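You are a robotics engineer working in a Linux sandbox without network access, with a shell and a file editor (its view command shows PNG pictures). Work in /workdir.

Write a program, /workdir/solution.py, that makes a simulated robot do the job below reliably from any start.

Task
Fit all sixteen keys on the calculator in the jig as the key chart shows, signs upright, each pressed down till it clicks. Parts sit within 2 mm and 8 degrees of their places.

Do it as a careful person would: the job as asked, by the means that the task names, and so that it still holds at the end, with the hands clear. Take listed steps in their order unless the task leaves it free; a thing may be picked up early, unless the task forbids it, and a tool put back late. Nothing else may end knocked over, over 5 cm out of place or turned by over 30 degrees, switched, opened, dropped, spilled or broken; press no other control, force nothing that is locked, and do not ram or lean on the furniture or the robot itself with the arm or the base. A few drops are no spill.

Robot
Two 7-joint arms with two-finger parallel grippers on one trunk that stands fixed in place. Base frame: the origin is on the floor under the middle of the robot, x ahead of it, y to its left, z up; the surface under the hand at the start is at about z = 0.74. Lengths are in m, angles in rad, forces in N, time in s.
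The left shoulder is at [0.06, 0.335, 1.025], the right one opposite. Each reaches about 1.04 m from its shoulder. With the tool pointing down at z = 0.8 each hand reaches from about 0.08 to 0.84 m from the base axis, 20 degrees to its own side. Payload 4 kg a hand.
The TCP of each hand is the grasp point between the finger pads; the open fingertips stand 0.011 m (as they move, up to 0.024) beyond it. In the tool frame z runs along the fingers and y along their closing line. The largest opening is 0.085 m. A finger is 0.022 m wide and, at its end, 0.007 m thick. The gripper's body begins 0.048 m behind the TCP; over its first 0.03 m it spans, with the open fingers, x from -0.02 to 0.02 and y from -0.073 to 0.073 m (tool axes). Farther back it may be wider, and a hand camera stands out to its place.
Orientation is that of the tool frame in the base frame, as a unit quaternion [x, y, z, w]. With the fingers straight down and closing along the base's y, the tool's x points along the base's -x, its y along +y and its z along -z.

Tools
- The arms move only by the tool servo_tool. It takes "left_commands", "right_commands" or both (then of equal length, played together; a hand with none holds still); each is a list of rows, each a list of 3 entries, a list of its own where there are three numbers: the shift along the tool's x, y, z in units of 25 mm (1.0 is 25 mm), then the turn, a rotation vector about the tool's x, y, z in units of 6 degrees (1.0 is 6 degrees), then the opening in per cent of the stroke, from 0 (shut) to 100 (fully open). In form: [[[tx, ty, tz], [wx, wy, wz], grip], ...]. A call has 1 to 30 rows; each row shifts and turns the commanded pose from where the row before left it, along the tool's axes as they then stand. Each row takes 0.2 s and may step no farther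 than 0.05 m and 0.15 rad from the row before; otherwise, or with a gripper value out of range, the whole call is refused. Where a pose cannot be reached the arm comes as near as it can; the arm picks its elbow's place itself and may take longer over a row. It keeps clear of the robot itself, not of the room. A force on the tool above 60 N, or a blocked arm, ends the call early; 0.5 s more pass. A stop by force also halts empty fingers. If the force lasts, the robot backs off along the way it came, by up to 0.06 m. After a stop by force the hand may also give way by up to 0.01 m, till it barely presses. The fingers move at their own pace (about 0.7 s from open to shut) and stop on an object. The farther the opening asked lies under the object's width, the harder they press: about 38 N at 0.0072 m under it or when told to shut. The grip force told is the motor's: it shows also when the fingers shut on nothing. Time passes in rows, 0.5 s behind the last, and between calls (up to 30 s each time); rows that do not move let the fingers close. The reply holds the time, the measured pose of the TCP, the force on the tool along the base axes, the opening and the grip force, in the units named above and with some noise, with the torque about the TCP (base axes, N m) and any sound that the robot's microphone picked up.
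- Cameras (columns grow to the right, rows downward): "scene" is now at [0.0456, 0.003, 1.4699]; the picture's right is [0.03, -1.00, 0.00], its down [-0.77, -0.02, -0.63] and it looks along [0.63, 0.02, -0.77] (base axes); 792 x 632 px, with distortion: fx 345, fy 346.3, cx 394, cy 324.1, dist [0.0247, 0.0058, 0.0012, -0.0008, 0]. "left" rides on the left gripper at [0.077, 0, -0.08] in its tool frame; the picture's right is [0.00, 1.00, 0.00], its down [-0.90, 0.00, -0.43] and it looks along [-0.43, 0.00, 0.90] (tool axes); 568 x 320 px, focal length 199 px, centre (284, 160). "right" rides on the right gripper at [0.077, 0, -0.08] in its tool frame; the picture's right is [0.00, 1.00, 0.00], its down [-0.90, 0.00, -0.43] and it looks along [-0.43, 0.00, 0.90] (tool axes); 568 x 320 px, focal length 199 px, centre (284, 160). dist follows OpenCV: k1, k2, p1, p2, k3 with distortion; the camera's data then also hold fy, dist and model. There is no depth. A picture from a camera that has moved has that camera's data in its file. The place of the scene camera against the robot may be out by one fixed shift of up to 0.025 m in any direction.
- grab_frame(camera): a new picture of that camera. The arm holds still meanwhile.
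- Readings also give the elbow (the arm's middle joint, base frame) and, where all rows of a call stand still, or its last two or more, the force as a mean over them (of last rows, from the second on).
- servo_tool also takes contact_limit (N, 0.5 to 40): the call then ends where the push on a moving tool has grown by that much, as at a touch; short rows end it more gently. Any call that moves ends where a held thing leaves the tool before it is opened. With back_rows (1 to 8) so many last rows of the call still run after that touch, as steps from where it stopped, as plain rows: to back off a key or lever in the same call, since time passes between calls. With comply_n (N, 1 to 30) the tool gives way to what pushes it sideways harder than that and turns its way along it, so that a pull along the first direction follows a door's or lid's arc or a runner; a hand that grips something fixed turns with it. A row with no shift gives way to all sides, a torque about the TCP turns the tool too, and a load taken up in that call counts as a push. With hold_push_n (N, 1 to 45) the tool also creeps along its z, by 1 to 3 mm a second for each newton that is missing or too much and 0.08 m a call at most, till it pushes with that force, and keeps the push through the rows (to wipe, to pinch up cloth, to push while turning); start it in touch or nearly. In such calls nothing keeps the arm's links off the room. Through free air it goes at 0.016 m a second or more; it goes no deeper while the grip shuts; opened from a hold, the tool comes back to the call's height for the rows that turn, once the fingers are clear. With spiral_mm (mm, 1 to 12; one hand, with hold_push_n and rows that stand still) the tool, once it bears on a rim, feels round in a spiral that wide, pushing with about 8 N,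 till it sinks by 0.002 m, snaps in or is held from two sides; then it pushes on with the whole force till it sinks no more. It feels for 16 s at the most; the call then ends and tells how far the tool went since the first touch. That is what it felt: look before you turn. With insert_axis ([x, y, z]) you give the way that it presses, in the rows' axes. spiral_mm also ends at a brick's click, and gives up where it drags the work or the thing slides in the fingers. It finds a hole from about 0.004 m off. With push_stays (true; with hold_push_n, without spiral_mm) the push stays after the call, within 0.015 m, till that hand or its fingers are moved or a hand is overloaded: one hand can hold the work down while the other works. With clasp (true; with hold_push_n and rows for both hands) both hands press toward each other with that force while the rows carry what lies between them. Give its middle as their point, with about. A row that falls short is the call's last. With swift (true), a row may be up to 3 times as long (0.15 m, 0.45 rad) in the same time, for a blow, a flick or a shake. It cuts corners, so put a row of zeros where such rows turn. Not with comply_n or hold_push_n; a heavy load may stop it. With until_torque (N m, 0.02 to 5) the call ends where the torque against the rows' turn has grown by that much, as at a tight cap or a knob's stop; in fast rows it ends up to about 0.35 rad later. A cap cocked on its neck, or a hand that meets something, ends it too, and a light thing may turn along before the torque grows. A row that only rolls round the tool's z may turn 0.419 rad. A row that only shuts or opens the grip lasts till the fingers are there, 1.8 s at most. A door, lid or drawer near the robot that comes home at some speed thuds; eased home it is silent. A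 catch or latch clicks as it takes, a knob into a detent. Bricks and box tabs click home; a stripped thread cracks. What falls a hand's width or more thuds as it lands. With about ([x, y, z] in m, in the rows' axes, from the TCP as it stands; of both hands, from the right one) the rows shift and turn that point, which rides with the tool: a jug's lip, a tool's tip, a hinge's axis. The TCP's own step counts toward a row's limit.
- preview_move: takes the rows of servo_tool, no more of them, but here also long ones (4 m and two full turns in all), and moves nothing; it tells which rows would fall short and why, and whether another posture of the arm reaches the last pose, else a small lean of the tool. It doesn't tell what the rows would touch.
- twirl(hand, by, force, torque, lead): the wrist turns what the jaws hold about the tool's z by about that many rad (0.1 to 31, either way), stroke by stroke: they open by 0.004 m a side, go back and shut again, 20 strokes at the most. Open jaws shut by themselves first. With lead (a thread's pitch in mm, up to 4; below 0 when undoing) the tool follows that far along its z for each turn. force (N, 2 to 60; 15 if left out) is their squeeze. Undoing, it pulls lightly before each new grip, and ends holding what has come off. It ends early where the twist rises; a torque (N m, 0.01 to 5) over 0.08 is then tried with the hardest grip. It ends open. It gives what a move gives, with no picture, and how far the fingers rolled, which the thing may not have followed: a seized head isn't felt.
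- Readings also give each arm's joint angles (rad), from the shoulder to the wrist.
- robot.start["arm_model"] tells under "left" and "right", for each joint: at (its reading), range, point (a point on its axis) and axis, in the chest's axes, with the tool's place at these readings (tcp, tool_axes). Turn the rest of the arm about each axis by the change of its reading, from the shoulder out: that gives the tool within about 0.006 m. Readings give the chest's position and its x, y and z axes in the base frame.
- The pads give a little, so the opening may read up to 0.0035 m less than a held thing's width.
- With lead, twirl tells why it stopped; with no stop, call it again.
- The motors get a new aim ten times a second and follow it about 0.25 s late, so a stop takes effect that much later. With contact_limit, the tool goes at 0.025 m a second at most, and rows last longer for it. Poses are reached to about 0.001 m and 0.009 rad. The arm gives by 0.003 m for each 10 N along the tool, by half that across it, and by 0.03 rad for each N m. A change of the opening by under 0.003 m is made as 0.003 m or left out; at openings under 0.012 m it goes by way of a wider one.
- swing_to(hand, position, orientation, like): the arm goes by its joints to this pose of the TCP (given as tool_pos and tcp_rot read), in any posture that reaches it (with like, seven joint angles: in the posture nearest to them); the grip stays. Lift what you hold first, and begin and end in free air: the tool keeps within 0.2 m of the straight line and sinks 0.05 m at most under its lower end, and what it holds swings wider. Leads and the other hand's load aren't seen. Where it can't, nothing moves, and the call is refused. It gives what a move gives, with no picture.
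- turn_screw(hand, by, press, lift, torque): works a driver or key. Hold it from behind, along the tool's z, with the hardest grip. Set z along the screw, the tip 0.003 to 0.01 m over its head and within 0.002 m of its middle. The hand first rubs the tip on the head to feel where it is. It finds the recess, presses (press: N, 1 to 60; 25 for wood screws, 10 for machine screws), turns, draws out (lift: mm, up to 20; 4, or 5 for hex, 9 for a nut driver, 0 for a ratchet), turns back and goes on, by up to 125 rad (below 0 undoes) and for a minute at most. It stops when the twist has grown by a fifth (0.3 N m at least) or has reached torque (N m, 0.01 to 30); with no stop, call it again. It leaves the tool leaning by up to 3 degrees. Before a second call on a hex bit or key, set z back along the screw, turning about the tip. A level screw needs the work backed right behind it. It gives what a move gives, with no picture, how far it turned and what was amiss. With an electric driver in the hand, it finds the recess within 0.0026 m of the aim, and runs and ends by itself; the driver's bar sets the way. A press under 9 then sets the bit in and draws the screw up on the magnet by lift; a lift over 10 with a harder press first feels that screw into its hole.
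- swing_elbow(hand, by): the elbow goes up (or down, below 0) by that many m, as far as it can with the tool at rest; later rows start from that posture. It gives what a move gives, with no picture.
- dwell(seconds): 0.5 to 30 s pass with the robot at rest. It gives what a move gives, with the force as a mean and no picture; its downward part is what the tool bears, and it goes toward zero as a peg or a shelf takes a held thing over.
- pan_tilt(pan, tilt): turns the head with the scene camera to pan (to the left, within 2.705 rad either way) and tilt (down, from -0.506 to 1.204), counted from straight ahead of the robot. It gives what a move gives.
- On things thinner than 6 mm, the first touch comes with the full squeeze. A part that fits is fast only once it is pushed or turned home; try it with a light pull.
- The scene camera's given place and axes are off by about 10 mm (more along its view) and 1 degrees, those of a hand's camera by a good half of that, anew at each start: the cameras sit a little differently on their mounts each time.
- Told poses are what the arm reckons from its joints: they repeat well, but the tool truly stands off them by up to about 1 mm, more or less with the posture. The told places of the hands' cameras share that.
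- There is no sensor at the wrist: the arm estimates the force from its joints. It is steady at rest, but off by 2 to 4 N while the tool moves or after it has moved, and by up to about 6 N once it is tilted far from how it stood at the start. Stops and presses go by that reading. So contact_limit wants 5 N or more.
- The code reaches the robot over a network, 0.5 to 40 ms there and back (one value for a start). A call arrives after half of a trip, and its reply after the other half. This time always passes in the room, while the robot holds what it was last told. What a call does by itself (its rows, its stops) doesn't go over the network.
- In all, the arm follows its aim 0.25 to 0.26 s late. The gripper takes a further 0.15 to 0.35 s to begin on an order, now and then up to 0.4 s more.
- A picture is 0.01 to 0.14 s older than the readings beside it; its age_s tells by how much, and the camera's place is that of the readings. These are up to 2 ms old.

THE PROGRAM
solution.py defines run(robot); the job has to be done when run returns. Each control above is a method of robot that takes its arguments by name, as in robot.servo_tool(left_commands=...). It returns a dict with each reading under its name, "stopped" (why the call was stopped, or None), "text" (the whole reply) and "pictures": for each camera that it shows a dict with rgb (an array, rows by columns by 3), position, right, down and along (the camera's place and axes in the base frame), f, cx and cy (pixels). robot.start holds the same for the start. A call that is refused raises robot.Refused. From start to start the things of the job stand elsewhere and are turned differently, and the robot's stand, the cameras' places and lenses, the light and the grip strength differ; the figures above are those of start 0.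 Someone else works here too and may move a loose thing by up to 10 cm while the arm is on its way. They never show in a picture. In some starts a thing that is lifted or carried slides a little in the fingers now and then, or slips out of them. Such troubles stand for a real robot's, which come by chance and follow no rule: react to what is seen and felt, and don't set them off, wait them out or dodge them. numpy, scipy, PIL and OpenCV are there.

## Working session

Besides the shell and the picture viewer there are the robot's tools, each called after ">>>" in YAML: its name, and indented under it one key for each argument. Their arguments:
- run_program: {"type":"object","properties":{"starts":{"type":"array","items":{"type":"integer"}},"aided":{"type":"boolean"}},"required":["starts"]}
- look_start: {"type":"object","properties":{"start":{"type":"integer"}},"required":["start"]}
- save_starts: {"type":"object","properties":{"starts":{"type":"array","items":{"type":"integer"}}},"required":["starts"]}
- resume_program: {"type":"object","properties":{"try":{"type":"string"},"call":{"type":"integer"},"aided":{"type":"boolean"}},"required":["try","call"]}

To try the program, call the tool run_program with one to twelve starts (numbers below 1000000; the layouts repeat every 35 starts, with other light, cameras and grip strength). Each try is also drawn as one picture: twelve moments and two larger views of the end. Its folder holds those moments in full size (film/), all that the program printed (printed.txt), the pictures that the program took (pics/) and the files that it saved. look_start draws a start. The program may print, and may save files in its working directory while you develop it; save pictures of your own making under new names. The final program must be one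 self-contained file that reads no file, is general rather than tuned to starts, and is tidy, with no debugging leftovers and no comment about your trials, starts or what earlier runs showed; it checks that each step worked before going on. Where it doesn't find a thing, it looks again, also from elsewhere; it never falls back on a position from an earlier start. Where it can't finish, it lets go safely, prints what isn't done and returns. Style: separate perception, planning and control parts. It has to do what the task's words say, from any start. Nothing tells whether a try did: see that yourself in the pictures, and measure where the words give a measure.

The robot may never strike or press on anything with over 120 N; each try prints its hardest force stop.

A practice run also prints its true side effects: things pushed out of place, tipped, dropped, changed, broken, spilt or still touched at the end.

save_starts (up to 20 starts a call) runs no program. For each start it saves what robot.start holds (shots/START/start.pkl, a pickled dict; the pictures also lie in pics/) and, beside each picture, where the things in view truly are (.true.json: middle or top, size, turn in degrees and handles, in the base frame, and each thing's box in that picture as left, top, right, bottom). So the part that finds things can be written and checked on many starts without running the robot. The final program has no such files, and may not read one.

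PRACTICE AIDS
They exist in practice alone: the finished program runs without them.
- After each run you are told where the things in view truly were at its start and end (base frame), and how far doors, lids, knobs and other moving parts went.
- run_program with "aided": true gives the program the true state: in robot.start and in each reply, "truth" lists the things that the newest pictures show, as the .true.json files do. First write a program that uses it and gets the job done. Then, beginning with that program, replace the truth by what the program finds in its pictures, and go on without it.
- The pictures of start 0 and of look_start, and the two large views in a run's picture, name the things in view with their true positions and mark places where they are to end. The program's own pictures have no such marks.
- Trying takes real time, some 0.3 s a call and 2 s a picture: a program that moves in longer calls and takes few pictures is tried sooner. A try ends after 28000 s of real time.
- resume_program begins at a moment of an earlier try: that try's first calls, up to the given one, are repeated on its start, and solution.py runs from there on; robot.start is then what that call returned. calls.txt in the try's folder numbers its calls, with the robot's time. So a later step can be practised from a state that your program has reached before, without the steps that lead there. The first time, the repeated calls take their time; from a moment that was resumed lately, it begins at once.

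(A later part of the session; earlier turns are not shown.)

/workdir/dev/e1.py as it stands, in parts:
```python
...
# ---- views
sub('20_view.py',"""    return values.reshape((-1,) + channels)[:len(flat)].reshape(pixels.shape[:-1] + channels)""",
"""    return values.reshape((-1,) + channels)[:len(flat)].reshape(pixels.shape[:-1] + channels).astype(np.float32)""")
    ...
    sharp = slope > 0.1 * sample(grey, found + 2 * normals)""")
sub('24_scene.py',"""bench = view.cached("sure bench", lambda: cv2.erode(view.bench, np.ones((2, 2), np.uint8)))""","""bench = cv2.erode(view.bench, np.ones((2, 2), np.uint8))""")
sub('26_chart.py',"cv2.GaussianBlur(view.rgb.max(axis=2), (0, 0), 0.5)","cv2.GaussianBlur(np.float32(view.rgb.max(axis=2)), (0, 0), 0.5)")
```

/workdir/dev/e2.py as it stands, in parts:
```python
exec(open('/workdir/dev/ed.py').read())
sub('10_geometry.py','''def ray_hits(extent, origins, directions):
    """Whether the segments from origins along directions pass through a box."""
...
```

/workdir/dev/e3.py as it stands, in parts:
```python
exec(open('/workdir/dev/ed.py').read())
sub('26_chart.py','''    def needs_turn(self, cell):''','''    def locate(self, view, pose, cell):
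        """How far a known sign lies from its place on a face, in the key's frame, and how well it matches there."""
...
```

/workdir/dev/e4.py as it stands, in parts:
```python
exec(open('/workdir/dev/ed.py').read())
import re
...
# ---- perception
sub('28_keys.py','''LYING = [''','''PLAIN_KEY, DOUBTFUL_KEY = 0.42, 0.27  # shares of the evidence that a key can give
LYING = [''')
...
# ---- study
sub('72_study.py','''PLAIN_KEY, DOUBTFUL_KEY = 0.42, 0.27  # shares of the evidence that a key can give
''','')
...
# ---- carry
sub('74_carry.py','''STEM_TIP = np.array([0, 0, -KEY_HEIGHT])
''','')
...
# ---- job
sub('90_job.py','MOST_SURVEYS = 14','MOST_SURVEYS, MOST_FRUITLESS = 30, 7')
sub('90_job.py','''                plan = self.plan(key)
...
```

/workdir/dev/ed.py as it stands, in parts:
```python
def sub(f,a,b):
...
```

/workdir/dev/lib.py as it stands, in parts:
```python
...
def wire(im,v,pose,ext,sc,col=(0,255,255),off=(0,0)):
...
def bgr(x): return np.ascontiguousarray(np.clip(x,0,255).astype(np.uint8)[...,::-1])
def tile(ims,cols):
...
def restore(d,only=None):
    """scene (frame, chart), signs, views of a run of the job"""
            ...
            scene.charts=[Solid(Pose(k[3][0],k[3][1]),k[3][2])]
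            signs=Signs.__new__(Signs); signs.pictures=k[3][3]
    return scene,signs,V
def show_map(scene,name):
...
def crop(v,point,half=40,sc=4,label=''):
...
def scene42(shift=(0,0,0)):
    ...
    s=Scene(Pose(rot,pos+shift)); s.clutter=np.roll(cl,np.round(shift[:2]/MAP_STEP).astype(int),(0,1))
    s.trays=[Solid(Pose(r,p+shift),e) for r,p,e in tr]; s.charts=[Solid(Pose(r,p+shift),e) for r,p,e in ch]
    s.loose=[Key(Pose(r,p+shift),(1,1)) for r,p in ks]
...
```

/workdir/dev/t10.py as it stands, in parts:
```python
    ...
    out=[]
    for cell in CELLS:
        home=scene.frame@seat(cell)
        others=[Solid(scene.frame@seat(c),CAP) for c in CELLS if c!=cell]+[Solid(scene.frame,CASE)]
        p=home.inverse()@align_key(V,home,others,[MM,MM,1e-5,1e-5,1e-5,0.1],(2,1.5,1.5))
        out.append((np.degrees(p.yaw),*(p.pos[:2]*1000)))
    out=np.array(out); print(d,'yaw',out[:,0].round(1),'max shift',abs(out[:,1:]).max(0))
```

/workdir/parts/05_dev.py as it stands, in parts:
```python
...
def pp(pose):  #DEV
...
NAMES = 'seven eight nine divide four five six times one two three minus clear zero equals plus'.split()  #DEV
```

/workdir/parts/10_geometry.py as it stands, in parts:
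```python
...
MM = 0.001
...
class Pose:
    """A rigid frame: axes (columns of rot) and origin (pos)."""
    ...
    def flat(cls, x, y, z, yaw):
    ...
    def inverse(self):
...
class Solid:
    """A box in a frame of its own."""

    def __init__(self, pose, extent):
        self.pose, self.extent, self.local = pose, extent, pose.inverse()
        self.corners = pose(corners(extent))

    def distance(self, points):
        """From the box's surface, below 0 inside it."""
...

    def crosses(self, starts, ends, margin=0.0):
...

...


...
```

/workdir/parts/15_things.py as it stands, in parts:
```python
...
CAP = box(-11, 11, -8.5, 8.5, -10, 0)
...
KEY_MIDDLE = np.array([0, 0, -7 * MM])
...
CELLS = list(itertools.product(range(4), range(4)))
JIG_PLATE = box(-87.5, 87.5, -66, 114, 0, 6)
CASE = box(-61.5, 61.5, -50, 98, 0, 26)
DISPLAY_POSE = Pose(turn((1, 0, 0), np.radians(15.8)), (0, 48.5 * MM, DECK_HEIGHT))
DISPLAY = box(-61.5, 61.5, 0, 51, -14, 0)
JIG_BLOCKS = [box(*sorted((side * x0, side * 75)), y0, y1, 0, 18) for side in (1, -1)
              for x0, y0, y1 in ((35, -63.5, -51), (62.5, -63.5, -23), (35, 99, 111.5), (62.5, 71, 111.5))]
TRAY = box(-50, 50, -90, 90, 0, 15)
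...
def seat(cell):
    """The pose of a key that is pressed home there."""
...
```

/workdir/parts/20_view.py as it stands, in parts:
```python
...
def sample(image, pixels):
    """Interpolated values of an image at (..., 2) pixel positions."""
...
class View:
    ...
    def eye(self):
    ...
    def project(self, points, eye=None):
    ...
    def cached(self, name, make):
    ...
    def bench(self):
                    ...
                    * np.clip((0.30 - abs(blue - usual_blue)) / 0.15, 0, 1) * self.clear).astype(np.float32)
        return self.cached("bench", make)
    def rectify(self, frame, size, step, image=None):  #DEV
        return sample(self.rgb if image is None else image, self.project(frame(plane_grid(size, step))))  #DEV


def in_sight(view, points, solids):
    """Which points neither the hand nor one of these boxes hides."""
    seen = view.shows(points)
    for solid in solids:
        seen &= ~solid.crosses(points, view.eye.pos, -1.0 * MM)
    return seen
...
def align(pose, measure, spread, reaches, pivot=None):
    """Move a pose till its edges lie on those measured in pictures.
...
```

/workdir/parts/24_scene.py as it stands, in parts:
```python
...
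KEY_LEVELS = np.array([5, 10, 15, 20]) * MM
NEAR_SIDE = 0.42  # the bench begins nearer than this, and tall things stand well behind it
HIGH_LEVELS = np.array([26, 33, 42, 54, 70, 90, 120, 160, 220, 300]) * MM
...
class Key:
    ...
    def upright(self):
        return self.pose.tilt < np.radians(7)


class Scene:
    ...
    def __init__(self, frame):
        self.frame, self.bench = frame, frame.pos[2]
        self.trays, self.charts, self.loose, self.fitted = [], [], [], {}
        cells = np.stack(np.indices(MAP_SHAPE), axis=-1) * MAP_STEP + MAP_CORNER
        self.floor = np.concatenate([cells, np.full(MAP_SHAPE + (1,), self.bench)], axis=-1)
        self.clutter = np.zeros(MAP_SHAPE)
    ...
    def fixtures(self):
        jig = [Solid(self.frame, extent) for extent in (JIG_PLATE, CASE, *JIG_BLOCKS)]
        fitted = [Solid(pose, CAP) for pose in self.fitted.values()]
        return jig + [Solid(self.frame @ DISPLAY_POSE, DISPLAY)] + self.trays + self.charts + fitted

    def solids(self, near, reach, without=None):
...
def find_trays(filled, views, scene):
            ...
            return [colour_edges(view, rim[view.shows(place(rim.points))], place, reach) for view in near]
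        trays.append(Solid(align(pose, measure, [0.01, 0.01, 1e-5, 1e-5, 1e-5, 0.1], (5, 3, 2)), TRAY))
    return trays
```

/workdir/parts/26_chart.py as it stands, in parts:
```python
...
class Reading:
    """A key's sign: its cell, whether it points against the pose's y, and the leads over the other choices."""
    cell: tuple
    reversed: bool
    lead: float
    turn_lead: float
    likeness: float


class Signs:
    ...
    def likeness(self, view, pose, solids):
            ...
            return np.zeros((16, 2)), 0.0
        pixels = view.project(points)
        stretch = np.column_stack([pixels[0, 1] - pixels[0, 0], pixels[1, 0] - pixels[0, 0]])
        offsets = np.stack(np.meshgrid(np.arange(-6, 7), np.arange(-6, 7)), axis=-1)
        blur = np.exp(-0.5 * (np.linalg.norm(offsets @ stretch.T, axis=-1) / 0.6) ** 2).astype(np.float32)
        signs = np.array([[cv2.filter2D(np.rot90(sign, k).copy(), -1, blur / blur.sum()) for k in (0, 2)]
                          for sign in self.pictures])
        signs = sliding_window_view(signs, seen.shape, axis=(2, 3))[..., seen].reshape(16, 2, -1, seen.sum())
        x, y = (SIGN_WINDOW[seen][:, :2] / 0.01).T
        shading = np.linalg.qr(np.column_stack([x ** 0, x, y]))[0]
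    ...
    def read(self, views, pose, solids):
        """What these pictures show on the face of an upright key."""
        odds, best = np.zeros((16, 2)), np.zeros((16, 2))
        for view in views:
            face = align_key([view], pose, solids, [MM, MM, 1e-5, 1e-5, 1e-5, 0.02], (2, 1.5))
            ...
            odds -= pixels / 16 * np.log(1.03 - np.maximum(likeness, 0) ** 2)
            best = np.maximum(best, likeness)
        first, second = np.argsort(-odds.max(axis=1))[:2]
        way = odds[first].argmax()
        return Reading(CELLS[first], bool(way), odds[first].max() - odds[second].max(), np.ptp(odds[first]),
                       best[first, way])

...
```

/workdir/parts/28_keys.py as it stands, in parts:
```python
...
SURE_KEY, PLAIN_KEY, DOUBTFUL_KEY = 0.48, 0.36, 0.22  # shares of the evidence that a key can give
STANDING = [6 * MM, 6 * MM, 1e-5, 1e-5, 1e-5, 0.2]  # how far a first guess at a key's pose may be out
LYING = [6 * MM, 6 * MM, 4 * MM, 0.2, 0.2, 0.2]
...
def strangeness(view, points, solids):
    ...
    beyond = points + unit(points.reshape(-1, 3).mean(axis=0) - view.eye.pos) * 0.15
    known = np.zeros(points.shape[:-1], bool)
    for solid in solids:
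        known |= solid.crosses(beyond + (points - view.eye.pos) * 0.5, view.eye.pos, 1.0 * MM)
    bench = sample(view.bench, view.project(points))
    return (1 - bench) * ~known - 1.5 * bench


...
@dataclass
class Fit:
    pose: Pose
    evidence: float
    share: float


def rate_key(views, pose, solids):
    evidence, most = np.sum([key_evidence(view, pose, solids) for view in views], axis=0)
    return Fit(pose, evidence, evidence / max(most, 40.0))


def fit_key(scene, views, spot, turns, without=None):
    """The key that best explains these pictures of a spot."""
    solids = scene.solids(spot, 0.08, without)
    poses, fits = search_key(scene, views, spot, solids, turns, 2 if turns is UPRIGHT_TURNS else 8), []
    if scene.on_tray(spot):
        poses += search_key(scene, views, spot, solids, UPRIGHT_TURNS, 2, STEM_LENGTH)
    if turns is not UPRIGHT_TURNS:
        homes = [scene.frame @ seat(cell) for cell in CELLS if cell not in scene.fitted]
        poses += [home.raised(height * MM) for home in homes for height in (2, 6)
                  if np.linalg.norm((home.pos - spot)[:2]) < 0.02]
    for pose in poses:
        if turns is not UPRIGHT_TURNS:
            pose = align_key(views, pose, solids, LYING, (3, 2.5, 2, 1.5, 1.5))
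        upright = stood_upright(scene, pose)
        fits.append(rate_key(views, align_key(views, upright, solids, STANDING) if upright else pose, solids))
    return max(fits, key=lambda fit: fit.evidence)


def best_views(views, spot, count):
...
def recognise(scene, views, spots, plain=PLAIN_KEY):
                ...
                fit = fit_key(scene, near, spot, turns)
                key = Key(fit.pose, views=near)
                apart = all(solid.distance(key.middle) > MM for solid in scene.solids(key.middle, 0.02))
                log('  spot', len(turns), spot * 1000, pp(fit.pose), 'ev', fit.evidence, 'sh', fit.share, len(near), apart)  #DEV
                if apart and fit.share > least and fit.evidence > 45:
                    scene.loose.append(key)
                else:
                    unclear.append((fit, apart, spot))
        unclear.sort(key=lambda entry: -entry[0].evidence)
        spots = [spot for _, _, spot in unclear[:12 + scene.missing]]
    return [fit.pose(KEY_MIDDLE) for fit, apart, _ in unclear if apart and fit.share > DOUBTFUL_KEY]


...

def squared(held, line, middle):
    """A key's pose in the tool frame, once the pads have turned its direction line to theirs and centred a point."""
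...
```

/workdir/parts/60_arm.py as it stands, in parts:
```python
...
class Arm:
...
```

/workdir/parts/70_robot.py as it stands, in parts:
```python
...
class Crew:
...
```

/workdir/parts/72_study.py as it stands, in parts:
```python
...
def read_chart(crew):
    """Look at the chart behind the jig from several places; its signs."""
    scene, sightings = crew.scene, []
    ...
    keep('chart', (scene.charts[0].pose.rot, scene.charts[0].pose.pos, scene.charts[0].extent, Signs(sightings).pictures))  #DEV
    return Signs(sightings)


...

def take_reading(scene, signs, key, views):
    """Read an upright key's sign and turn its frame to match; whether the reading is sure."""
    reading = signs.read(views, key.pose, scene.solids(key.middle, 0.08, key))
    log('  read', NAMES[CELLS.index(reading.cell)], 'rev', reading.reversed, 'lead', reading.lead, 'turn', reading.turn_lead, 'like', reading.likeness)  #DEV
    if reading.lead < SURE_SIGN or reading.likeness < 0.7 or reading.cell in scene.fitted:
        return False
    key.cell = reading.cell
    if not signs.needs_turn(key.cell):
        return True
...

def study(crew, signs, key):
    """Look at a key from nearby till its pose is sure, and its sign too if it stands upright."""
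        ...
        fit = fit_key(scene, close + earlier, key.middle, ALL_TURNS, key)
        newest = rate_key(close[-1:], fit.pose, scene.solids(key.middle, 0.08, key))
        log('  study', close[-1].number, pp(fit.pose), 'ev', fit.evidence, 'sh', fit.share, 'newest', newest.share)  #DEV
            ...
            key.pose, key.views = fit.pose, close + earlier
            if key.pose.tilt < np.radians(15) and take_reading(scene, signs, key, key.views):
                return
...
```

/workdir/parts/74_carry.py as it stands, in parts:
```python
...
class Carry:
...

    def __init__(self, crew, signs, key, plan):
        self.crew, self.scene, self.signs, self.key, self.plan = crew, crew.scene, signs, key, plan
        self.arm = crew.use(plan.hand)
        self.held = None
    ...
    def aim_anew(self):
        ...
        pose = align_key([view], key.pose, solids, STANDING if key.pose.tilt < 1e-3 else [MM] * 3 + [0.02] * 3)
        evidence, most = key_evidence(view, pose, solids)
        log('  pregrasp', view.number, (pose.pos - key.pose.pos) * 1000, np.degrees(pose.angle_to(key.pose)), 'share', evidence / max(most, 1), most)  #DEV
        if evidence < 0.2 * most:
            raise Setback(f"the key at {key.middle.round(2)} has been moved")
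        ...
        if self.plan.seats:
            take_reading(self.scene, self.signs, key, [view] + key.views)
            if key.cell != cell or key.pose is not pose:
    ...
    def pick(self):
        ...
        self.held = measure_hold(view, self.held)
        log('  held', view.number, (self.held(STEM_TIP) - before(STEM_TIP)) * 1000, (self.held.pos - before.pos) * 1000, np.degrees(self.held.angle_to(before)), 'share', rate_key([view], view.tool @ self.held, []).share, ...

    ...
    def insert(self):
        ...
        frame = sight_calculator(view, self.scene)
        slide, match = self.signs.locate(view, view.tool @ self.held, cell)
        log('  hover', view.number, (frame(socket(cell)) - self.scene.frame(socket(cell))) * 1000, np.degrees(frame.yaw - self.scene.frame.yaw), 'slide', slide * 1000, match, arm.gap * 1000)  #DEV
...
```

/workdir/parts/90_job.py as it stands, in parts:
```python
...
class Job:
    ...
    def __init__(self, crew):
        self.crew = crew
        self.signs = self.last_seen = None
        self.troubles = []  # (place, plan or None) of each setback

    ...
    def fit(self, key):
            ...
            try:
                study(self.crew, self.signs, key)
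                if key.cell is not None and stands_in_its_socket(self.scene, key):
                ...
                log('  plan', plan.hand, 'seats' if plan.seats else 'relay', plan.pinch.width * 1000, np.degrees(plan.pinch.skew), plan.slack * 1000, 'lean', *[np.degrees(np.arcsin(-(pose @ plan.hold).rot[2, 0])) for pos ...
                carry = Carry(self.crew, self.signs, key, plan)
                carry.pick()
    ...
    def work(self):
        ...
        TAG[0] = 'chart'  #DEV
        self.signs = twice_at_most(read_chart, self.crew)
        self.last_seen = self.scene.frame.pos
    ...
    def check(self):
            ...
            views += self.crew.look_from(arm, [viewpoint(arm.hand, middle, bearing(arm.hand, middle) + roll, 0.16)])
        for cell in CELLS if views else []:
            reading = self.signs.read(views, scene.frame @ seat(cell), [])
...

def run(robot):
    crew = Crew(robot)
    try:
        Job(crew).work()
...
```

```bash
cd /workdir && grep -v "trim" runs/019_start71035/log.txt | cut -c1-190 | awk '($1>395 && $1<430) || ($1>915 && $1<953) || $1>1078 ' | grep -v "check" | head -70
```

```text
 396.7   gripped 22.1 28.4 [ 0.47  0.73 -0.47]
 398.2   held 65 [-0.33 -0.   -0.03] [-0.41 -0.   -0.03] 0.24 share 0.83 sign [0. 0. 0.] 0.96
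 404.6   hover 66 [ 0.3  -1.05 -0.01] -0.08 slide [-0.13  0.13  0.  ] 0.97 22.1
 406.6   push 4.06 [-0.22  0.  ] [-1.9, 1.8, 3.0]
 407.4   deeper 4.06 [-1.5, 2.0, 2.3]
 413.0 heard snap
 413.0   press -0.38 [-0.48 -0.33] [-3.3, 2.9, 11.9] ['snap']
 413.8 FITTED four 6 real 609 cpu 93 mem 367
 413.8 KEY (600.8 -50.2 765.0 y87 t0)
 415.7   study 67 (600.9 -50.1 765.0 y87 t0) ev 56.4 sh 0.35 newest 0.22
 420.7   study 68 (600.9 -50.2 765.0 y86 t0) ev 64.69 sh 0.33 newest 0.19
 428.2   study 69 (601.1 -50.3 765.0 y86 t0) ev 25.23 sh 0.21 newest 0.2
 428.2 SETBACK no readable key at [ 0.6  -0.05  0.76]
 916.1   pregrasp 145 [-0.2 -0.  -0. ] 0.52 share 0.51 64.46
 916.1   read minus rev True lead 107.5 turn 3.05 like 0.99
 920.1   gripped 16.8 28.7 [-0.32  0.09 -0.43]
 921.6   held 146 [-0.19  0.02  0.01] [-0.36  0.02 -0.03] 0.5 share 0.42 sign [ 0. -0.  0.] 0.99
 926.9   hover 147 [-0.53 -0.71 -0.01] -0.06 slide [ 0.13 -0.27  0.  ] 0.99 16.8
 930.3   push 3.37 [ 0.6  -0.04] [0.3, -1.3, 3.9]
 931.0   deeper 4.46 [0.0, -1.4, 4.8]
 937.2   press 3.19 [-1.77 -2.17] [-1.2, -0.6, 13.2] []
 937.9 heard snap
 940.8   press -0.43 [-0.52  0.17] [1.7, 0.6, 7.3] ['snap']
 941.5 FITTED minus 15 real 1704 cpu 177 mem 367
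 941.5 KEY (600.9 -50.1 765.0 y87 t0)
 942.9   study 148 (600.8 -50.1 765.0 y87 t0) ev 51.6 sh 0.33 newest 0.16
 947.8   study 149 (600.4 -50.3 765.0 y87 t0) ev 11.9 sh 0.16 newest 0.14
 952.2   study 150 (600.5 -50.2 765.0 y87 t0) ev 22.14 sh 0.2 newest 0.23
 952.2 SETBACK no readable key at [ 0.6  -0.05  0.76]
1078.4   spot 18 [593.95 -60.57 765.03] (600.8 -50.3 765.0 y87 t0) ev 84.83 sh 0.43 5 True
1078.4   spot 18 [593.94 -32.57 765.03] (600.8 -50.3 765.0 y87 t0) ev 84.82 sh 0.43 5 True
1078.4   spot 18 [621.95 -60.56 765.03] (606.2 -50.4 775.0 y90 t0) ev -16.38 sh -0.08 5 True
1078.4   spot 18 [621.94 -32.56 765.03] (606.6 -48.3 765.0 y-3 t0) ev -41.26 sh -0.21 5 True
1078.4   spot 18 [565.95 -60.59 765.03] (551.0 -42.9 765.0 y90 t0) ev -50.73 sh -0.26 5 True
1078.4   spot 18 [565.94 -32.59 765.03] (550.9 -42.9 765.0 y92 t0) ev -52.57 sh -0.26 5 True
1078.4   spot 18 [593.96 -88.57 765.03] (598.5 -99.6 775.0 y1 t0) ev -76.04 sh -0.38 5 True
1078.4   spot 18 [621.96 -88.56 765.03] (637.6 -99.6 775.0 y-0 t0) ev -84.07 sh -0.42 5 True
1078.4   spot 18 [649.95 -60.55 765.03] (644.6 -48.0 775.0 y177 t0) ev -67.96 sh -0.35 5 True
1078.4   spot 18 [649.94 -32.55 765.03] (645.1 -47.6 775.0 y1 t0) ev -70.53 sh -0.36 5 True
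1078.4   spot 18 [565.96 -88.59 765.03] (550.9 -105.8 765.0 y91 t0) ev -56.74 sh -0.29 5 True
1078.4   spot 18 [649.96 -88.55 765.03] (643.6 -99.5 775.0 y1 t0) ev -79.68 sh -0.4 5 True
1078.4   spot 18 [537.95 -60.6  765.03] (550.3 -42.9 765.0 y95 t0) ev -53.07 sh -0.27 5 True
1078.4   spot 18 [537.94 -32.6  765.03] (550.6 -42.8 765.0 y96 t0) ev -53.5 sh -0.27 5 True
1078.4   spot 18 [ 593.98 -116.57  765.03] (595.9 -108.9 765.0 y91 t0) ev -79.03 sh -0.39 5 True
1078.4   spot 18 [ 621.98 -116.56  765.03] (616.6 -99.7 775.0 y3 t0) ev -82.93 sh -0.41 5 True
1078.4   spot 18 [537.96 -88.6  765.03] (550.8 -106.2 765.0 y92 t0) ev -50.54 sh -0.32 4 True
1078.4   spot 18 [ 565.98 -116.59  765.03] (551.0 -108.9 765.0 y88 t0) ev -60.96 sh -0.3 5 True
1078.4   spot 18 [677.95 -60.53 765.03] (692.5 -42.7 765.0 y89 t0) ev -55.44 sh -0.29 5 True
1078.4   spot 18 [677.94 -32.53 765.03] (692.5 -42.7 765.0 y89 t0) ev -55.27 sh -0.29 5 True
1078.4   spot 18 [ 649.98 -116.55  765.03] (647.8 -109.0 765.0 y88 t0) ev -78.21 sh -0.39 5 True
1078.4   spot 18 [677.96 -88.53 765.03] (693.8 -105.8 765.0 y97 t0) ev -63.25 sh -0.32 5 True
1078.4   spot 18 [ 537.98 -116.6   765.03] (550.7 -106.2 765.0 y91 t0) ev -58.13 sh -0.29 5 True
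1078.4   spot 18 [ 677.98 -116.53  765.03] (693.8 -105.8 765.0 y98 t0) ev -63.63 sh -0.33 5 True
1078.4   spot 18 [705.95 -60.52 765.03] (694.8 -43.8 765.0 y73 t0) ev -72.16 sh -0.37 5 True
1078.4   spot 18 [705.94 -32.52 765.03] (692.6 -42.7 765.0 y89 t0) ev -55.51 sh -0.29 5 True
1078.4   spot 18 [705.96 -88.52 765.03] (692.7 -106.2 765.0 y90 t0) ev -64.85 sh -0.33 5 True
1078.4   spot 18 [ 705.98 -116.52  765.03] (692.4 -108.8 765.0 y90 t0) ev -48.86 sh -0.31 4 True
1078.4   spot 1296 [593.95 -60.57 765.03] (600.8 -50.3 765.0 y87 t0) ev 84.66 sh 0.43 5 True
1078.4 comb 5 views 1 keys 0 missing real 1911 cpu 228 mem 367
1078.4 KEY (600.8 -50.3 765.0 y87 t0)
1088.5   study 180 (600.8 -50.3 765.0 y87 t0) ev 57.89 sh 0.37 newest 0.32
1093.6   study 181 (600.8 -50.3 765.0 y87 t0) ev 69.52 sh 0.35 newest 0.29
1099.8   study 182 (600.7 -50.3 765.0 y87 t0) ev 79.09 sh 0.33 newest 0.25
1105.6   study 183 (600.8 -50.3 765.0 y87 t0) ev 89.46 sh 0.32 newest 0.27
1105.6   read plus rev False lead 174.33 turn 12.19 like 0.99
1105.6   plan right seats 17.0 0.0 4.5 lean -0.0 -0.0 tip [ 0.    0.   -5.25] (565.5 60.3 776.0 y-90 t0) [0.632, 0.939, 0.326, 1.187, -0.3, 1.058, -2.124]
1110.6   pregrasp 184 [-0.26 -0.17 -0.  ] 0.44 share 0.31 39.95
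1110.6   read plus rev False lead 197.04 turn 17.8 like 0.99
1114.8   gripped 17.2 28.6 [ 0.21 -0.35  0.53]
1116.3   held 185 [-0.5  -0.   -0.09] [-0.67 -0.   -0.09] 0.49 share 0.12 sign [-0.  0.  0.] 0.97
```

```bash
cd /workdir && grep "survey" runs/019_start71035/log.txt | cut -c1-200; cat > dev/t21.py <<'EOF'
exec(open('/workdir/dev/lib.py').read())
log=lambda *a:None
d='runs/019_start71035'
idx=[67,68,69,148,149,150,180,184]
scene,signs,V=restore(d,idx)
pose=Pose.flat(0.6008,-0.0503,0.765,np.radians(87))
T=[]
for v in V:
    c,off=crop(v,pose.pos,40,5)
    wire(c,v,pose,CAP,5,off=off)
    c0,_=crop(v,pose.pos,40,5)
    T.append(c0)
    print(v.number,signs.read([v],pose,[]))
cv2.imwrite('v/a.png',tile(T,4))
EOF
python3 dev/t21.py
```

```text
 144.1 survey 26 views 15 keys ['(622.0 -74.3 740.0 y-90 t0)'] real 197 cpu 35 mem 348
 535.8 survey 12 views 9 keys ['(622.2 -74.4 740.0 y-90 t0)'] real 863 cpu 140 mem 367
1054.9 survey 12 views 0 keys ['(622.0 -74.6 740.0 y-90 t0)'] real 1875 cpu 219 mem 367
67 Reading(cell=(3, 3), reversed=True, lead=np.float64(17.48314413150301), turn_lead=np.float64(2.722996291596644), likeness=np.float64(0.9839291027283508))
68 Reading(cell=(3, 3), reversed=False, lead=np.float64(25.515934766464262), turn_lead=np.float64(0.0274440280637549), likeness=np.float64(0.9860084948443187))
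69 Reading(cell=(3, 3), reversed=True, lead=np.float64(18.55157837547798), turn_lead=np.float64(2.678124124601773), likeness=np.float64(0.9862295846967273))
148 Reading(cell=(3, 3), reversed=True, lead=np.float64(24.45255203616948), turn_lead=np.float64(3.2570572031569185), likeness=np.float64(0.9795874398025373))
149 Reading(cell=(3, 3), reversed=False, lead=np.float64(22.41298432798029), turn_lead=np.float64(1.2547821795518672), likeness=np.float64(0.980616046806647))
150 Reading(cell=(3, 3), reversed=True, lead=np.float64(21.544031102274737), turn_lead=np.float64(2.885386406073195), likeness=np.float64(0.9781510993479888))
180 Reading(cell=(3, 3), reversed=True, lead=np.float64(27.954349165047226), turn_lead=np.float64(3.0010500311923067), likeness=np.float64(0.9878263362137263))
184 Reading(cell=(3, 3), reversed=False, lead=np.float64(23.986706852387094), turn_lead=np.float64(7.434621196602308), likeness=np.float64(0.981680689097805))
```

View /workdir/v/a.png

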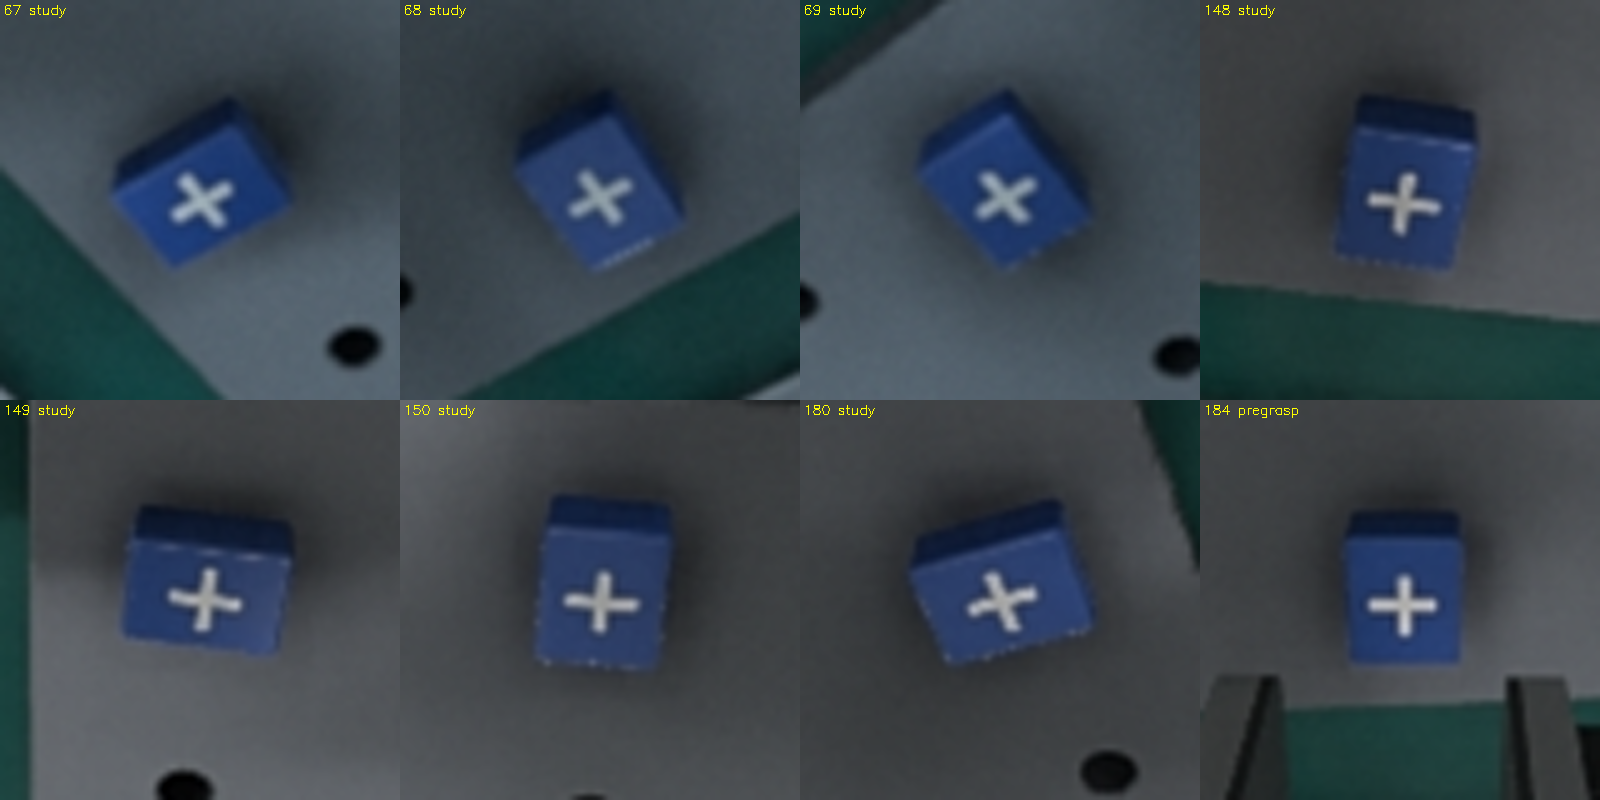

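```bash
cd /workdir && cat > dev/t22.py <<'EOF'
exec(open('/workdir/dev/lib.py').read())
log=lambda *a:None
T=[]
for d in ['runs/019_start71035','runs/019_start1005','runs/019_start27']:
    scene,signs,V=restore(d,[1,9])
    for v in V[:2]:
        T.append(bgr(v.rgb))
    v=V[1]
    s=cv2.GaussianBlur(np.float32(v.rgb),(0,0),0.5)+4
    sat=np.ptp(s,axis=2)/s.max(axis=2)
    T.append(cv2.applyColorMap(np.uint8(np.clip(sat*(1-v.bench),0,1)*255),cv2.COLORMAP_JET))
cv2.imwrite('v/a.png',tile(T,3))
EOF
python3 dev/t22.py
```

```text
(no output)
```

View /workdir/v/a.png

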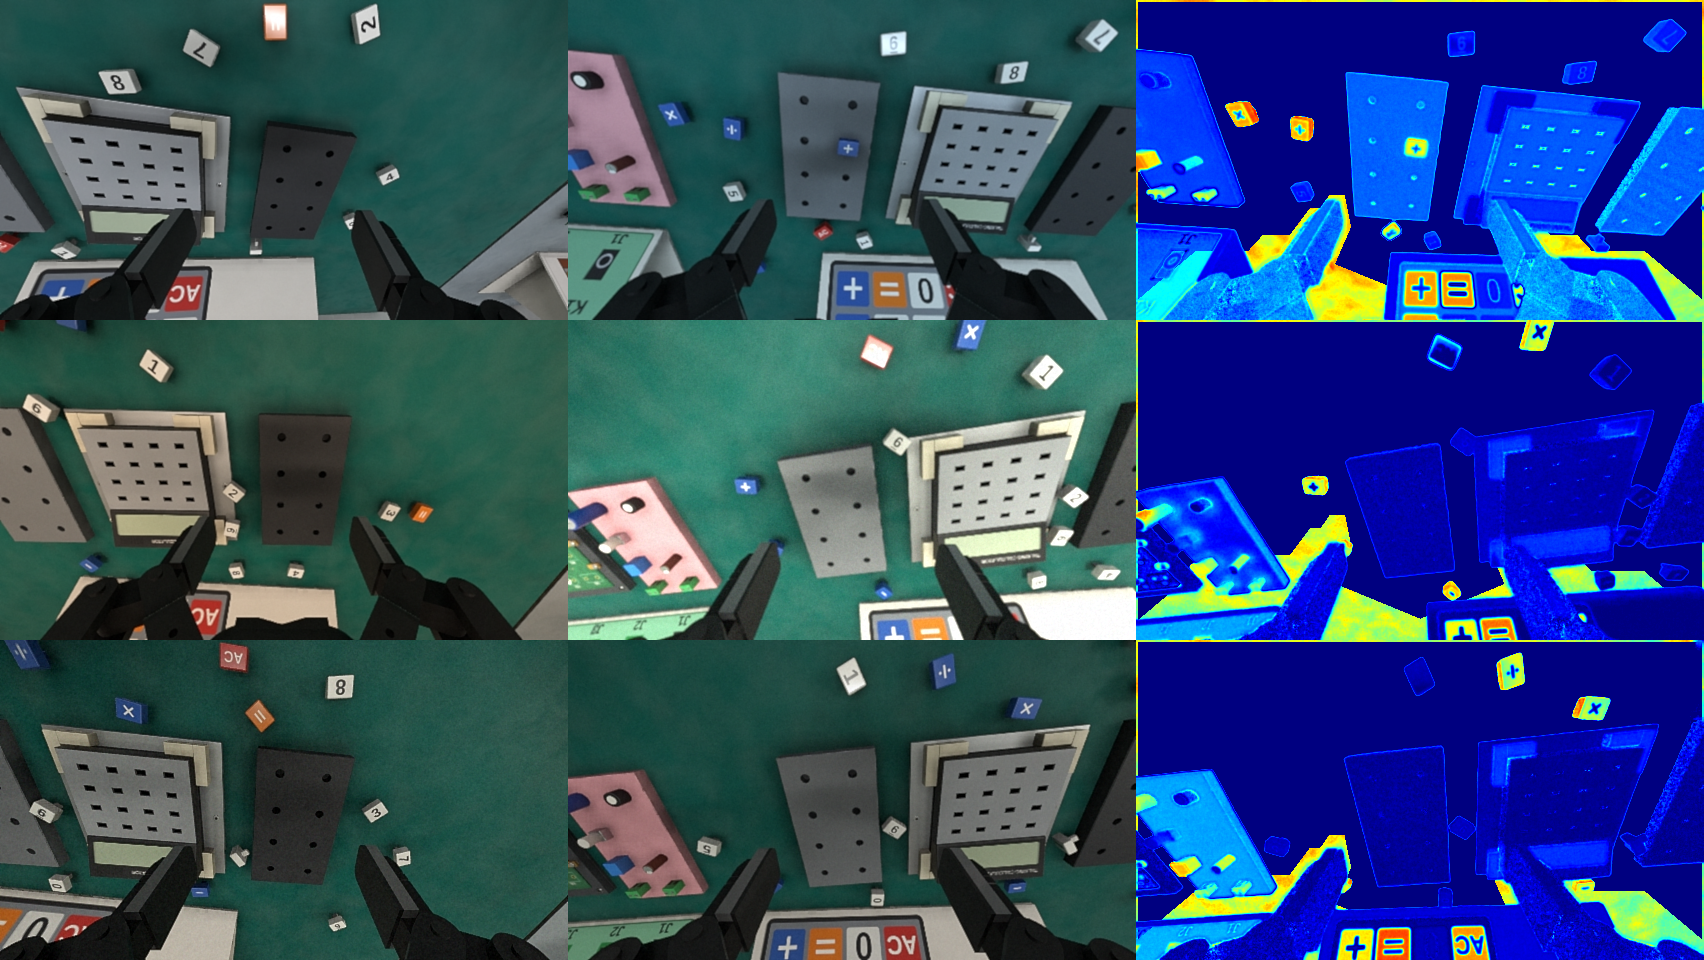

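```bash
cd /workdir && cat > /tmp/e.py <<'EOF'
exec(open('/workdir/dev/ed.py').read())
sub('10_geometry.py','''    """A box in a frame of its own."""

    def __init__(self, pose, extent):
        self.pose, self.extent, self.local = pose, extent, pose.inverse()
''','''    """A box in a frame of its own; a grey one has no strong colour anywhere."""

    def __init__(self, pose, extent, grey=False):
        self.pose, self.extent, self.grey = pose, extent, grey
        self.local = pose.inverse()
''')
sub('20_view.py','''        return self.cached("bench", make)
''','''        return self.cached("bench", make)

    @property
    def colourful(self):
        """From 0 to 1: how much more colour each pixel has than a grey thing shows in any light."""
        def make():
            colours = cv2.GaussianBlur(np.float32(self.rgb), (0, 0), 0.5) + 4
            return np.clip((np.ptp(colours, axis=2) / colours.max(axis=2) - 0.38) / 0.12, 0, 1)
        return self.cached("colourful", make)
''')
sub('24_scene.py','''        jig = [Solid(self.frame, extent) for extent in (JIG_PLATE, CASE, *JIG_BLOCKS)]
        fitted = [Solid(pose, CAP) for pose in self.fitted.values()]
        return jig + [Solid(self.frame @ DISPLAY_POSE, DISPLAY)] + self.trays + self.charts + fitted
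''','''        jig = [Solid(self.frame, extent, grey=True) for extent in (JIG_PLATE, CASE, *JIG_BLOCKS)]
        fitted = [Solid(pose, CAP) for pose in self.fitted.values()]
        return jig + [Solid(self.frame @ DISPLAY_POSE, DISPLAY, grey=True)] + self.trays + self.charts + fitted
''')
sub('24_scene.py','''        trays.append(Solid(align(pose, measure, [0.01, 0.01, 1e-5, 1e-5, 1e-5, 0.1], (5, 3, 2)), TRAY))
''','''        trays.append(Solid(align(pose, measure, [0.01, 0.01, 1e-5, 1e-5, 1e-5, 0.1], (5, 3, 2)), TRAY, grey=True))
''')
sub('24_scene.py','''        self.trays, self.charts, self.loose, self.fitted = [], [], [], {}
''','''        self.trays, self.charts, self.loose, self.fitted = [], [], [], {}
        self.signs = None
''')
sub('24_scene.py','''        return self.pose.tilt < np.radians(7)
''','''        return self.pose.tilt < UPRIGHT_TILT
''')
sub('24_scene.py','''NEAR_SIDE = ''','''UPRIGHT_TILT = np.radians(7)
NEAR_SIDE = ''')
sub('26_chart.py','''    """A key's sign: its cell, whether it points against the pose's y, and the leads over the other choices."""
    cell: tuple
    reversed: bool
    lead: float
    turn_lead: float
    likeness: float
''','''    """A key's sign: its cell, whether it points against the pose's y, its leads and its likeness in each picture."""
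    cell: tuple
    reversed: bool
    lead: float  # over the next best sign
    turn_lead: float  # over the same sign upside down
    likeness: np.ndarray
''')
sub('26_chart.py','''        odds, best = np.zeros((16, 2)), np.zeros((16, 2))
''','''        odds, likenesses = np.zeros((16, 2)), []
''')
sub('26_chart.py','''            best = np.maximum(best, likeness)
''','''            likenesses.append(likeness)
''')
sub('26_chart.py','''                       best[first, way])''','''                       np.array(likenesses)[:, first, way])''')
sub('28_keys.py','''    known = np.zeros(points.shape[:-1], bool)
    for solid in solids:
        known |= solid.crosses(beyond + (points - view.eye.pos) * 0.5, view.eye.pos, 1.0 * MM)
    bench = sample(view.bench, view.project(points))
    return (1 - bench) * ~known - 1.5 * bench
''','''    pixels = view.project(points)
    bench, colourful = sample(view.bench, pixels), sample(view.colourful, pixels)
    unknown = np.ones(points.shape[:-1])
    for solid in solids:
        covered = solid.crosses(beyond + (points - view.eye.pos) * 0.5, view.eye.pos, 1.0 * MM)
        unknown[covered] = np.minimum(unknown, colourful * solid.grey)[covered]
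    return (1 - bench) * unknown - 1.5 * bench
''')
sub('28_keys.py','''class Fit:
    pose: Pose
    evidence: float
    share: float


def rate_key(views, pose, solids):
    evidence, most = np.sum([key_evidence(view, pose, solids) for view in views], axis=0)
    return Fit(pose, evidence, evidence / max(most, 40.0))
''','''class Fit:
    """A key's pose, the evidence for it, and the most evidence that the pictures could have given."""
    pose: Pose
    evidence: float
    most: float

    @property
    def share(self):
        return self.evidence / max(self.most, 40.0)


def rate_key(views, pose, solids):
    return Fit(pose, *np.sum([key_evidence(view, pose, solids) for view in views], axis=0))


def judge_key(scene, views, pose, solids):
    """Rate a key; faint edges leave no doubt where most pictures show a missing key's sign on its face."""
    fit = rate_key(views, pose, solids)
    if 0 < fit.share <= SURE_KEY and pose.tilt < UPRIGHT_TILT:
        reading = scene.signs.read(views, pose, solids)
        if np.median(reading.likeness) > PLAIN_SIGN and reading.cell not in scene.fitted:
            fit.evidence = fit.most
    return fit


def stands_apart(pose, solids):
    """Whether a key's middle lies outside all these boxes."""
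    return all(solid.distance(pose(KEY_MIDDLE)) > MM for solid in solids)
''')
sub('28_keys.py','''STANDING = ''','''PLAIN_SIGN, FAINT_SIGN = 0.88, 0.7  # likenesses of a face to a sign
STANDING = ''')
sub('28_keys.py','''    return max(fits, key=lambda fit: fit.evidence)
''','''    possible = [fit for fit in fits if stands_apart(fit.pose, solids)]
    if not possible:
        return Fit(fits[0].pose, 0.0, fits[0].most)
    return judge_key(scene, views, max(possible, key=lambda fit: fit.evidence).pose, solids)
''')
sub('28_keys.py','''                key = Key(fit.pose, views=near)
                apart = all(solid.distance(key.middle) > MM for solid in scene.solids(key.middle, 0.02))
                log('  spot', len(turns), spot * 1000, pp(fit.pose), 'ev', fit.evidence, 'sh', fit.share, len(near), apart)  #DEV
                if apart and fit.share > least and fit.evidence > 45:
                    scene.loose.append(key)
                else:
                    unclear.append((fit, apart, spot))
        unclear.sort(key=lambda entry: -entry[0].evidence)
        spots = [spot for _, _, spot in unclear[:12 + scene.missing]]
    return [fit.pose(KEY_MIDDLE) for fit, apart, _ in unclear if apart and fit.share > DOUBTFUL_KEY]
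''','''                log('  spot', len(turns), spot * 1000, pp(fit.pose), 'ev', fit.evidence, 'sh', fit.share, len(near))  #DEV
                if fit.share > least and fit.evidence > 45:
                    scene.loose.append(Key(fit.pose, views=near))
                else:
                    unclear.append((fit, spot))
        unclear.sort(key=lambda entry: -entry[0].evidence)
        spots = [spot for _, spot in unclear[:12 + scene.missing]]
    return [fit.pose(KEY_MIDDLE) for fit, _ in unclear if fit.share > DOUBTFUL_KEY]
''')
sub('28_keys.py','''def squared(''','''def seen_seated(scene, views, cell):
    """Whether one of these pictures shows the right sign, upright, in a cell of the calculator."""
    for view in views:
        reading = scene.signs.read([view], scene.frame @ seat(cell), [])
        log('check', NAMES[CELLS.index(cell)], NAMES[CELLS.index(reading.cell)], reading.reversed, reading.lead, reading.turn_lead, reading.likeness[0])  #DEV
        upside_down = reading.reversed and scene.signs.needs_turn(cell)
        if reading.cell == cell and reading.likeness[0] > FAINT_SIGN and not upside_down:
            return True
    return False


def squared(''')
sub('72_study.py','''from several places; its signs."""''','''from several places, and learn its place and its signs."""''')
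sub('72_study.py','''    return Signs(sightings)
''','''    scene.signs = Signs(sightings)
''')
sub('72_study.py','''def take_reading(scene, signs, key, views):''','''def take_reading(scene, key, views):''')
sub('72_study.py','''    reading = signs.read(views''','''    reading = scene.signs.read(views''')
sub('72_study.py',"""'like', reading.likeness)""","""'like', reading.likeness.max())""")
sub('72_study.py','''reading.likeness < 0.7 or''','''reading.likeness.max() < FAINT_SIGN or''')
sub('72_study.py','''    if not signs.needs_turn''','''    if not scene.signs.needs_turn''')
sub('72_study.py','''def study(crew, signs, key):''','''def study(crew, key):''')
sub('72_study.py','''        newest = rate_key(close[-1:]''','''        newest = judge_key(scene, close[-1:]''')
sub('72_study.py','''take_reading(scene, signs, key, key.views)''','''take_reading(scene, key, key.views)''')
sub('74_carry.py','''    def __init__(self, crew, signs, key, plan):
        self.crew, self.scene, self.signs, self.key, self.plan = crew, crew.scene, signs, key, plan
''','''    def __init__(self, crew, key, plan):
        self.crew, self.scene, self.key, self.plan = crew, crew.scene, key, plan
''')
sub('74_carry.py','''        evidence, most = key_evidence(view, pose, solids)
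''','''        fit = judge_key(self.scene, [view], pose, solids)
''')
sub('74_carry.py',"""'share', evidence / max(most, 1), most)""","""'share', fit.evidence / max(fit.most, 1), fit.most)""")
sub('74_carry.py','''        if evidence < 0.2 * most:''','''        if fit.evidence < 0.2 * fit.most:''')
sub('74_carry.py','''take_reading(self.scene, self.signs, key''','''take_reading(self.scene, key''')
sub('74_carry.py','''*self.signs.locate(''','''*self.scene.signs.locate(''')
sub('74_carry.py','''slide, match = self.signs.locate(''','''slide, match = self.scene.signs.locate(''')
sub('90_job.py','''        self.signs = self.last_seen = None
''','''        self.last_seen = None  # where a missing key is sought first
''')
sub('90_job.py','''study(self.crew, self.signs, key)''','''study(self.crew, key)''')
sub('90_job.py','''Carry(self.crew, self.signs, key, plan)''','''Carry(self.crew, key, plan)''')
sub('90_job.py','''        self.signs = twice_at_most(read_chart''','''        twice_at_most(read_chart''')
s=open('/workdir/parts/90_job.py').read()
a=s.index('        for cell in CELLS if views else []:'); b=s.index('\n\ndef run(')
s=s[:a]+'''        for cell in CELLS:
            if not seen_seated(scene, views, cell):
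                if not seen_seated(scene, self.crew.look_at(scene.frame(seat(cell).pos), views), cell):
                    del scene.fitted[cell]
'''+s[b:]
open('/workdir/parts/90_job.py','w').write(s)
s=open('/workdir/dev/lib.py').read()
s=s.replace("signs.pictures=k[3][3]\n","signs.pictures=k[3][3]; scene.signs=signs\n").replace("s.trays=[Solid(Pose(r,p+shift),e) for","s.trays=[Solid(Pose(r,p+shift),e,True) for")
open('/workdir/dev/lib.py','w').write(s)
EOF
python3 /tmp/e.py && python3 dev/lint.py && dev/build.sh && grep -n "signs" parts/7* parts/9* | cut -c1-140; cat dev/t13.py dev/t14.py
```

```text
2293 lines
parts/72_study.py:61:    """Look at the chart behind the jig from several places, and learn its place and its signs."""
parts/72_study.py:82:    scene.signs = Signs(sightings)
parts/72_study.py:149:    reading = scene.signs.read(views, key.pose, scene.solids(key.middle, 0.08, key))
parts/72_study.py:154:    if not scene.signs.needs_turn(key.cell):
parts/74_carry.py:70:        log('  held', view.number, (self.held(STEM_TIP) - before(STEM_TIP)) * 1000, (self.held.pos - before.pos) * 1000
parts/74_carry.py:107:        slide, match = self.scene.signs.locate(view, view.tool @ self.held, cell)
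exec(open('/workdir/dev/t12.py').read().split("if __name__")[0])
d=sys.argv[1]; scene,signs,V=first(d); T=truth(int(d.split('start')[1]))
print('age',[json.load(open(v.file[:-4]+'.json'))['age_s'] for v in V[:6]])
ks=[]
for t in T.values():
    if t['tilt']==0: ks.append(Pose.flat(t['centre'][0],t['centre'][1],t['centre'][2]+.010,np.radians(t['yaw'])))
for v in V:
    out=[]
    for p in ks:
        if v.shows(p(corners(CAP))).all() and v.pixel_size(p.pos)<1.6e-3:
            q=align_key([v],p,scene.fixtures,STANDING); out.append(v.project(q.pos)-v.project(p.pos))
    if out: print(v.number,v.camera.hand[0],v.tag,len(out),np.median(out,0).round(1),end=' | ')
exec(open('/workdir/dev/t12.py').read().split("if __name__")[0])
d,t0,t1=sys.argv[1],float(sys.argv[2]),float(sys.argv[3])
scene,signs,V=first(d)
names=[l.split()[2] for l in open(d+'/log.txt') if ' FITTED ' in l and float(l.split()[0])<t0]
scene.fitted={CELLS[NAMES.index(n)]:scene.frame@seat(CELLS[NAMES.index(n)]) for n in names}
if names: scene.loose=[]
_,_,V=pick(d,lambda n,v:t0<v['t']<t1 and v['tag']=='comb')
for area in [Solid(scene.frame,JIG_PLATE)]+scene.trays:
    middle=area.pose(area.extent.mean(axis=0))
    spots=plane_grid(np.ptp(area.extent,axis=0)[:2]+0.014,0.028).reshape(-1,3)@area.pose.rot.T+middle
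    spots[:,2]=scene.support(spots)+0.01
    for T in (UPRIGHT_TURNS,ALL_TURNS):
        R=[]
        for s in spots:
            near=best_views(V,s,5)
            if len(near)<2: continue
            f=fit_key(scene,near,s,T); m=f.pose(KEY_MIDDLE)
            if all(x.distance(m)>MM for x in scene.solids(m,.02)): R.append(f)
        R.sort(key=lambda f:-f.share); print(len(T),' '.join('%s %.0f %.2f;'%(pp(f.pose),f.evidence,f.share) for f in R[:4]))
```

```bash
cd /workdir && cat dev/t12.py; nproc; free -g | head -2
```

```text
exec(open('/workdir/dev/lib.py').read())
log=lambda *a:None
def pick(d,f):
    VV=pickle.load(open(d+'/views.pkl','rb')); return restore(d,[n for n,v in enumerate(VV) if f(n,v)])
def first(d):
    VV=pickle.load(open(d+'/views.pkl','rb')); t=[float(l.split()[0]) for l in open(d+'/log.txt') if ' survey ' in l][0]
    scene,signs,V=restore(d,[n for n,v in enumerate(VV) if v['t']<=t and v['tag'] in('cal','survey')][:26])
    recognise(scene,V,scene.survey(V)); return scene,signs,V
if __name__=='__main__':
  for d,pt,t0,t1 in (('runs/014_start55',(0.773,-0.318,0.755),1300,1417),('runs/014_start53',(0.98,-0.022,0.75),950,1032),('runs/014_start55',(0.601,-0.051,0.765),150,254),('runs/014_start53',(0.688,-0.1,0.765),604,725)):
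    scene,signs,V=first(d); print(d,len(scene.loose),'keys; shares',np.sort([rate_key(k.views,k.pose,scene.solids(k.middle,.08,k)).share for k in scene.loose]))
    scene.loose=[]
    _,_,V=pick(d,lambda n,v:t0<v['t']<t1); pt=np.array(pt)
    for T in (UPRIGHT_TURNS,ALL_TURNS):
        f=fit_key(scene,best_views(V,pt,5),pt,T); print('   ',pp(f.pose),round(f.evidence),round(f.share,2))
2
               total        used        free      shared  buff/cache   available
Mem:               3           0           2           0           0           3
```

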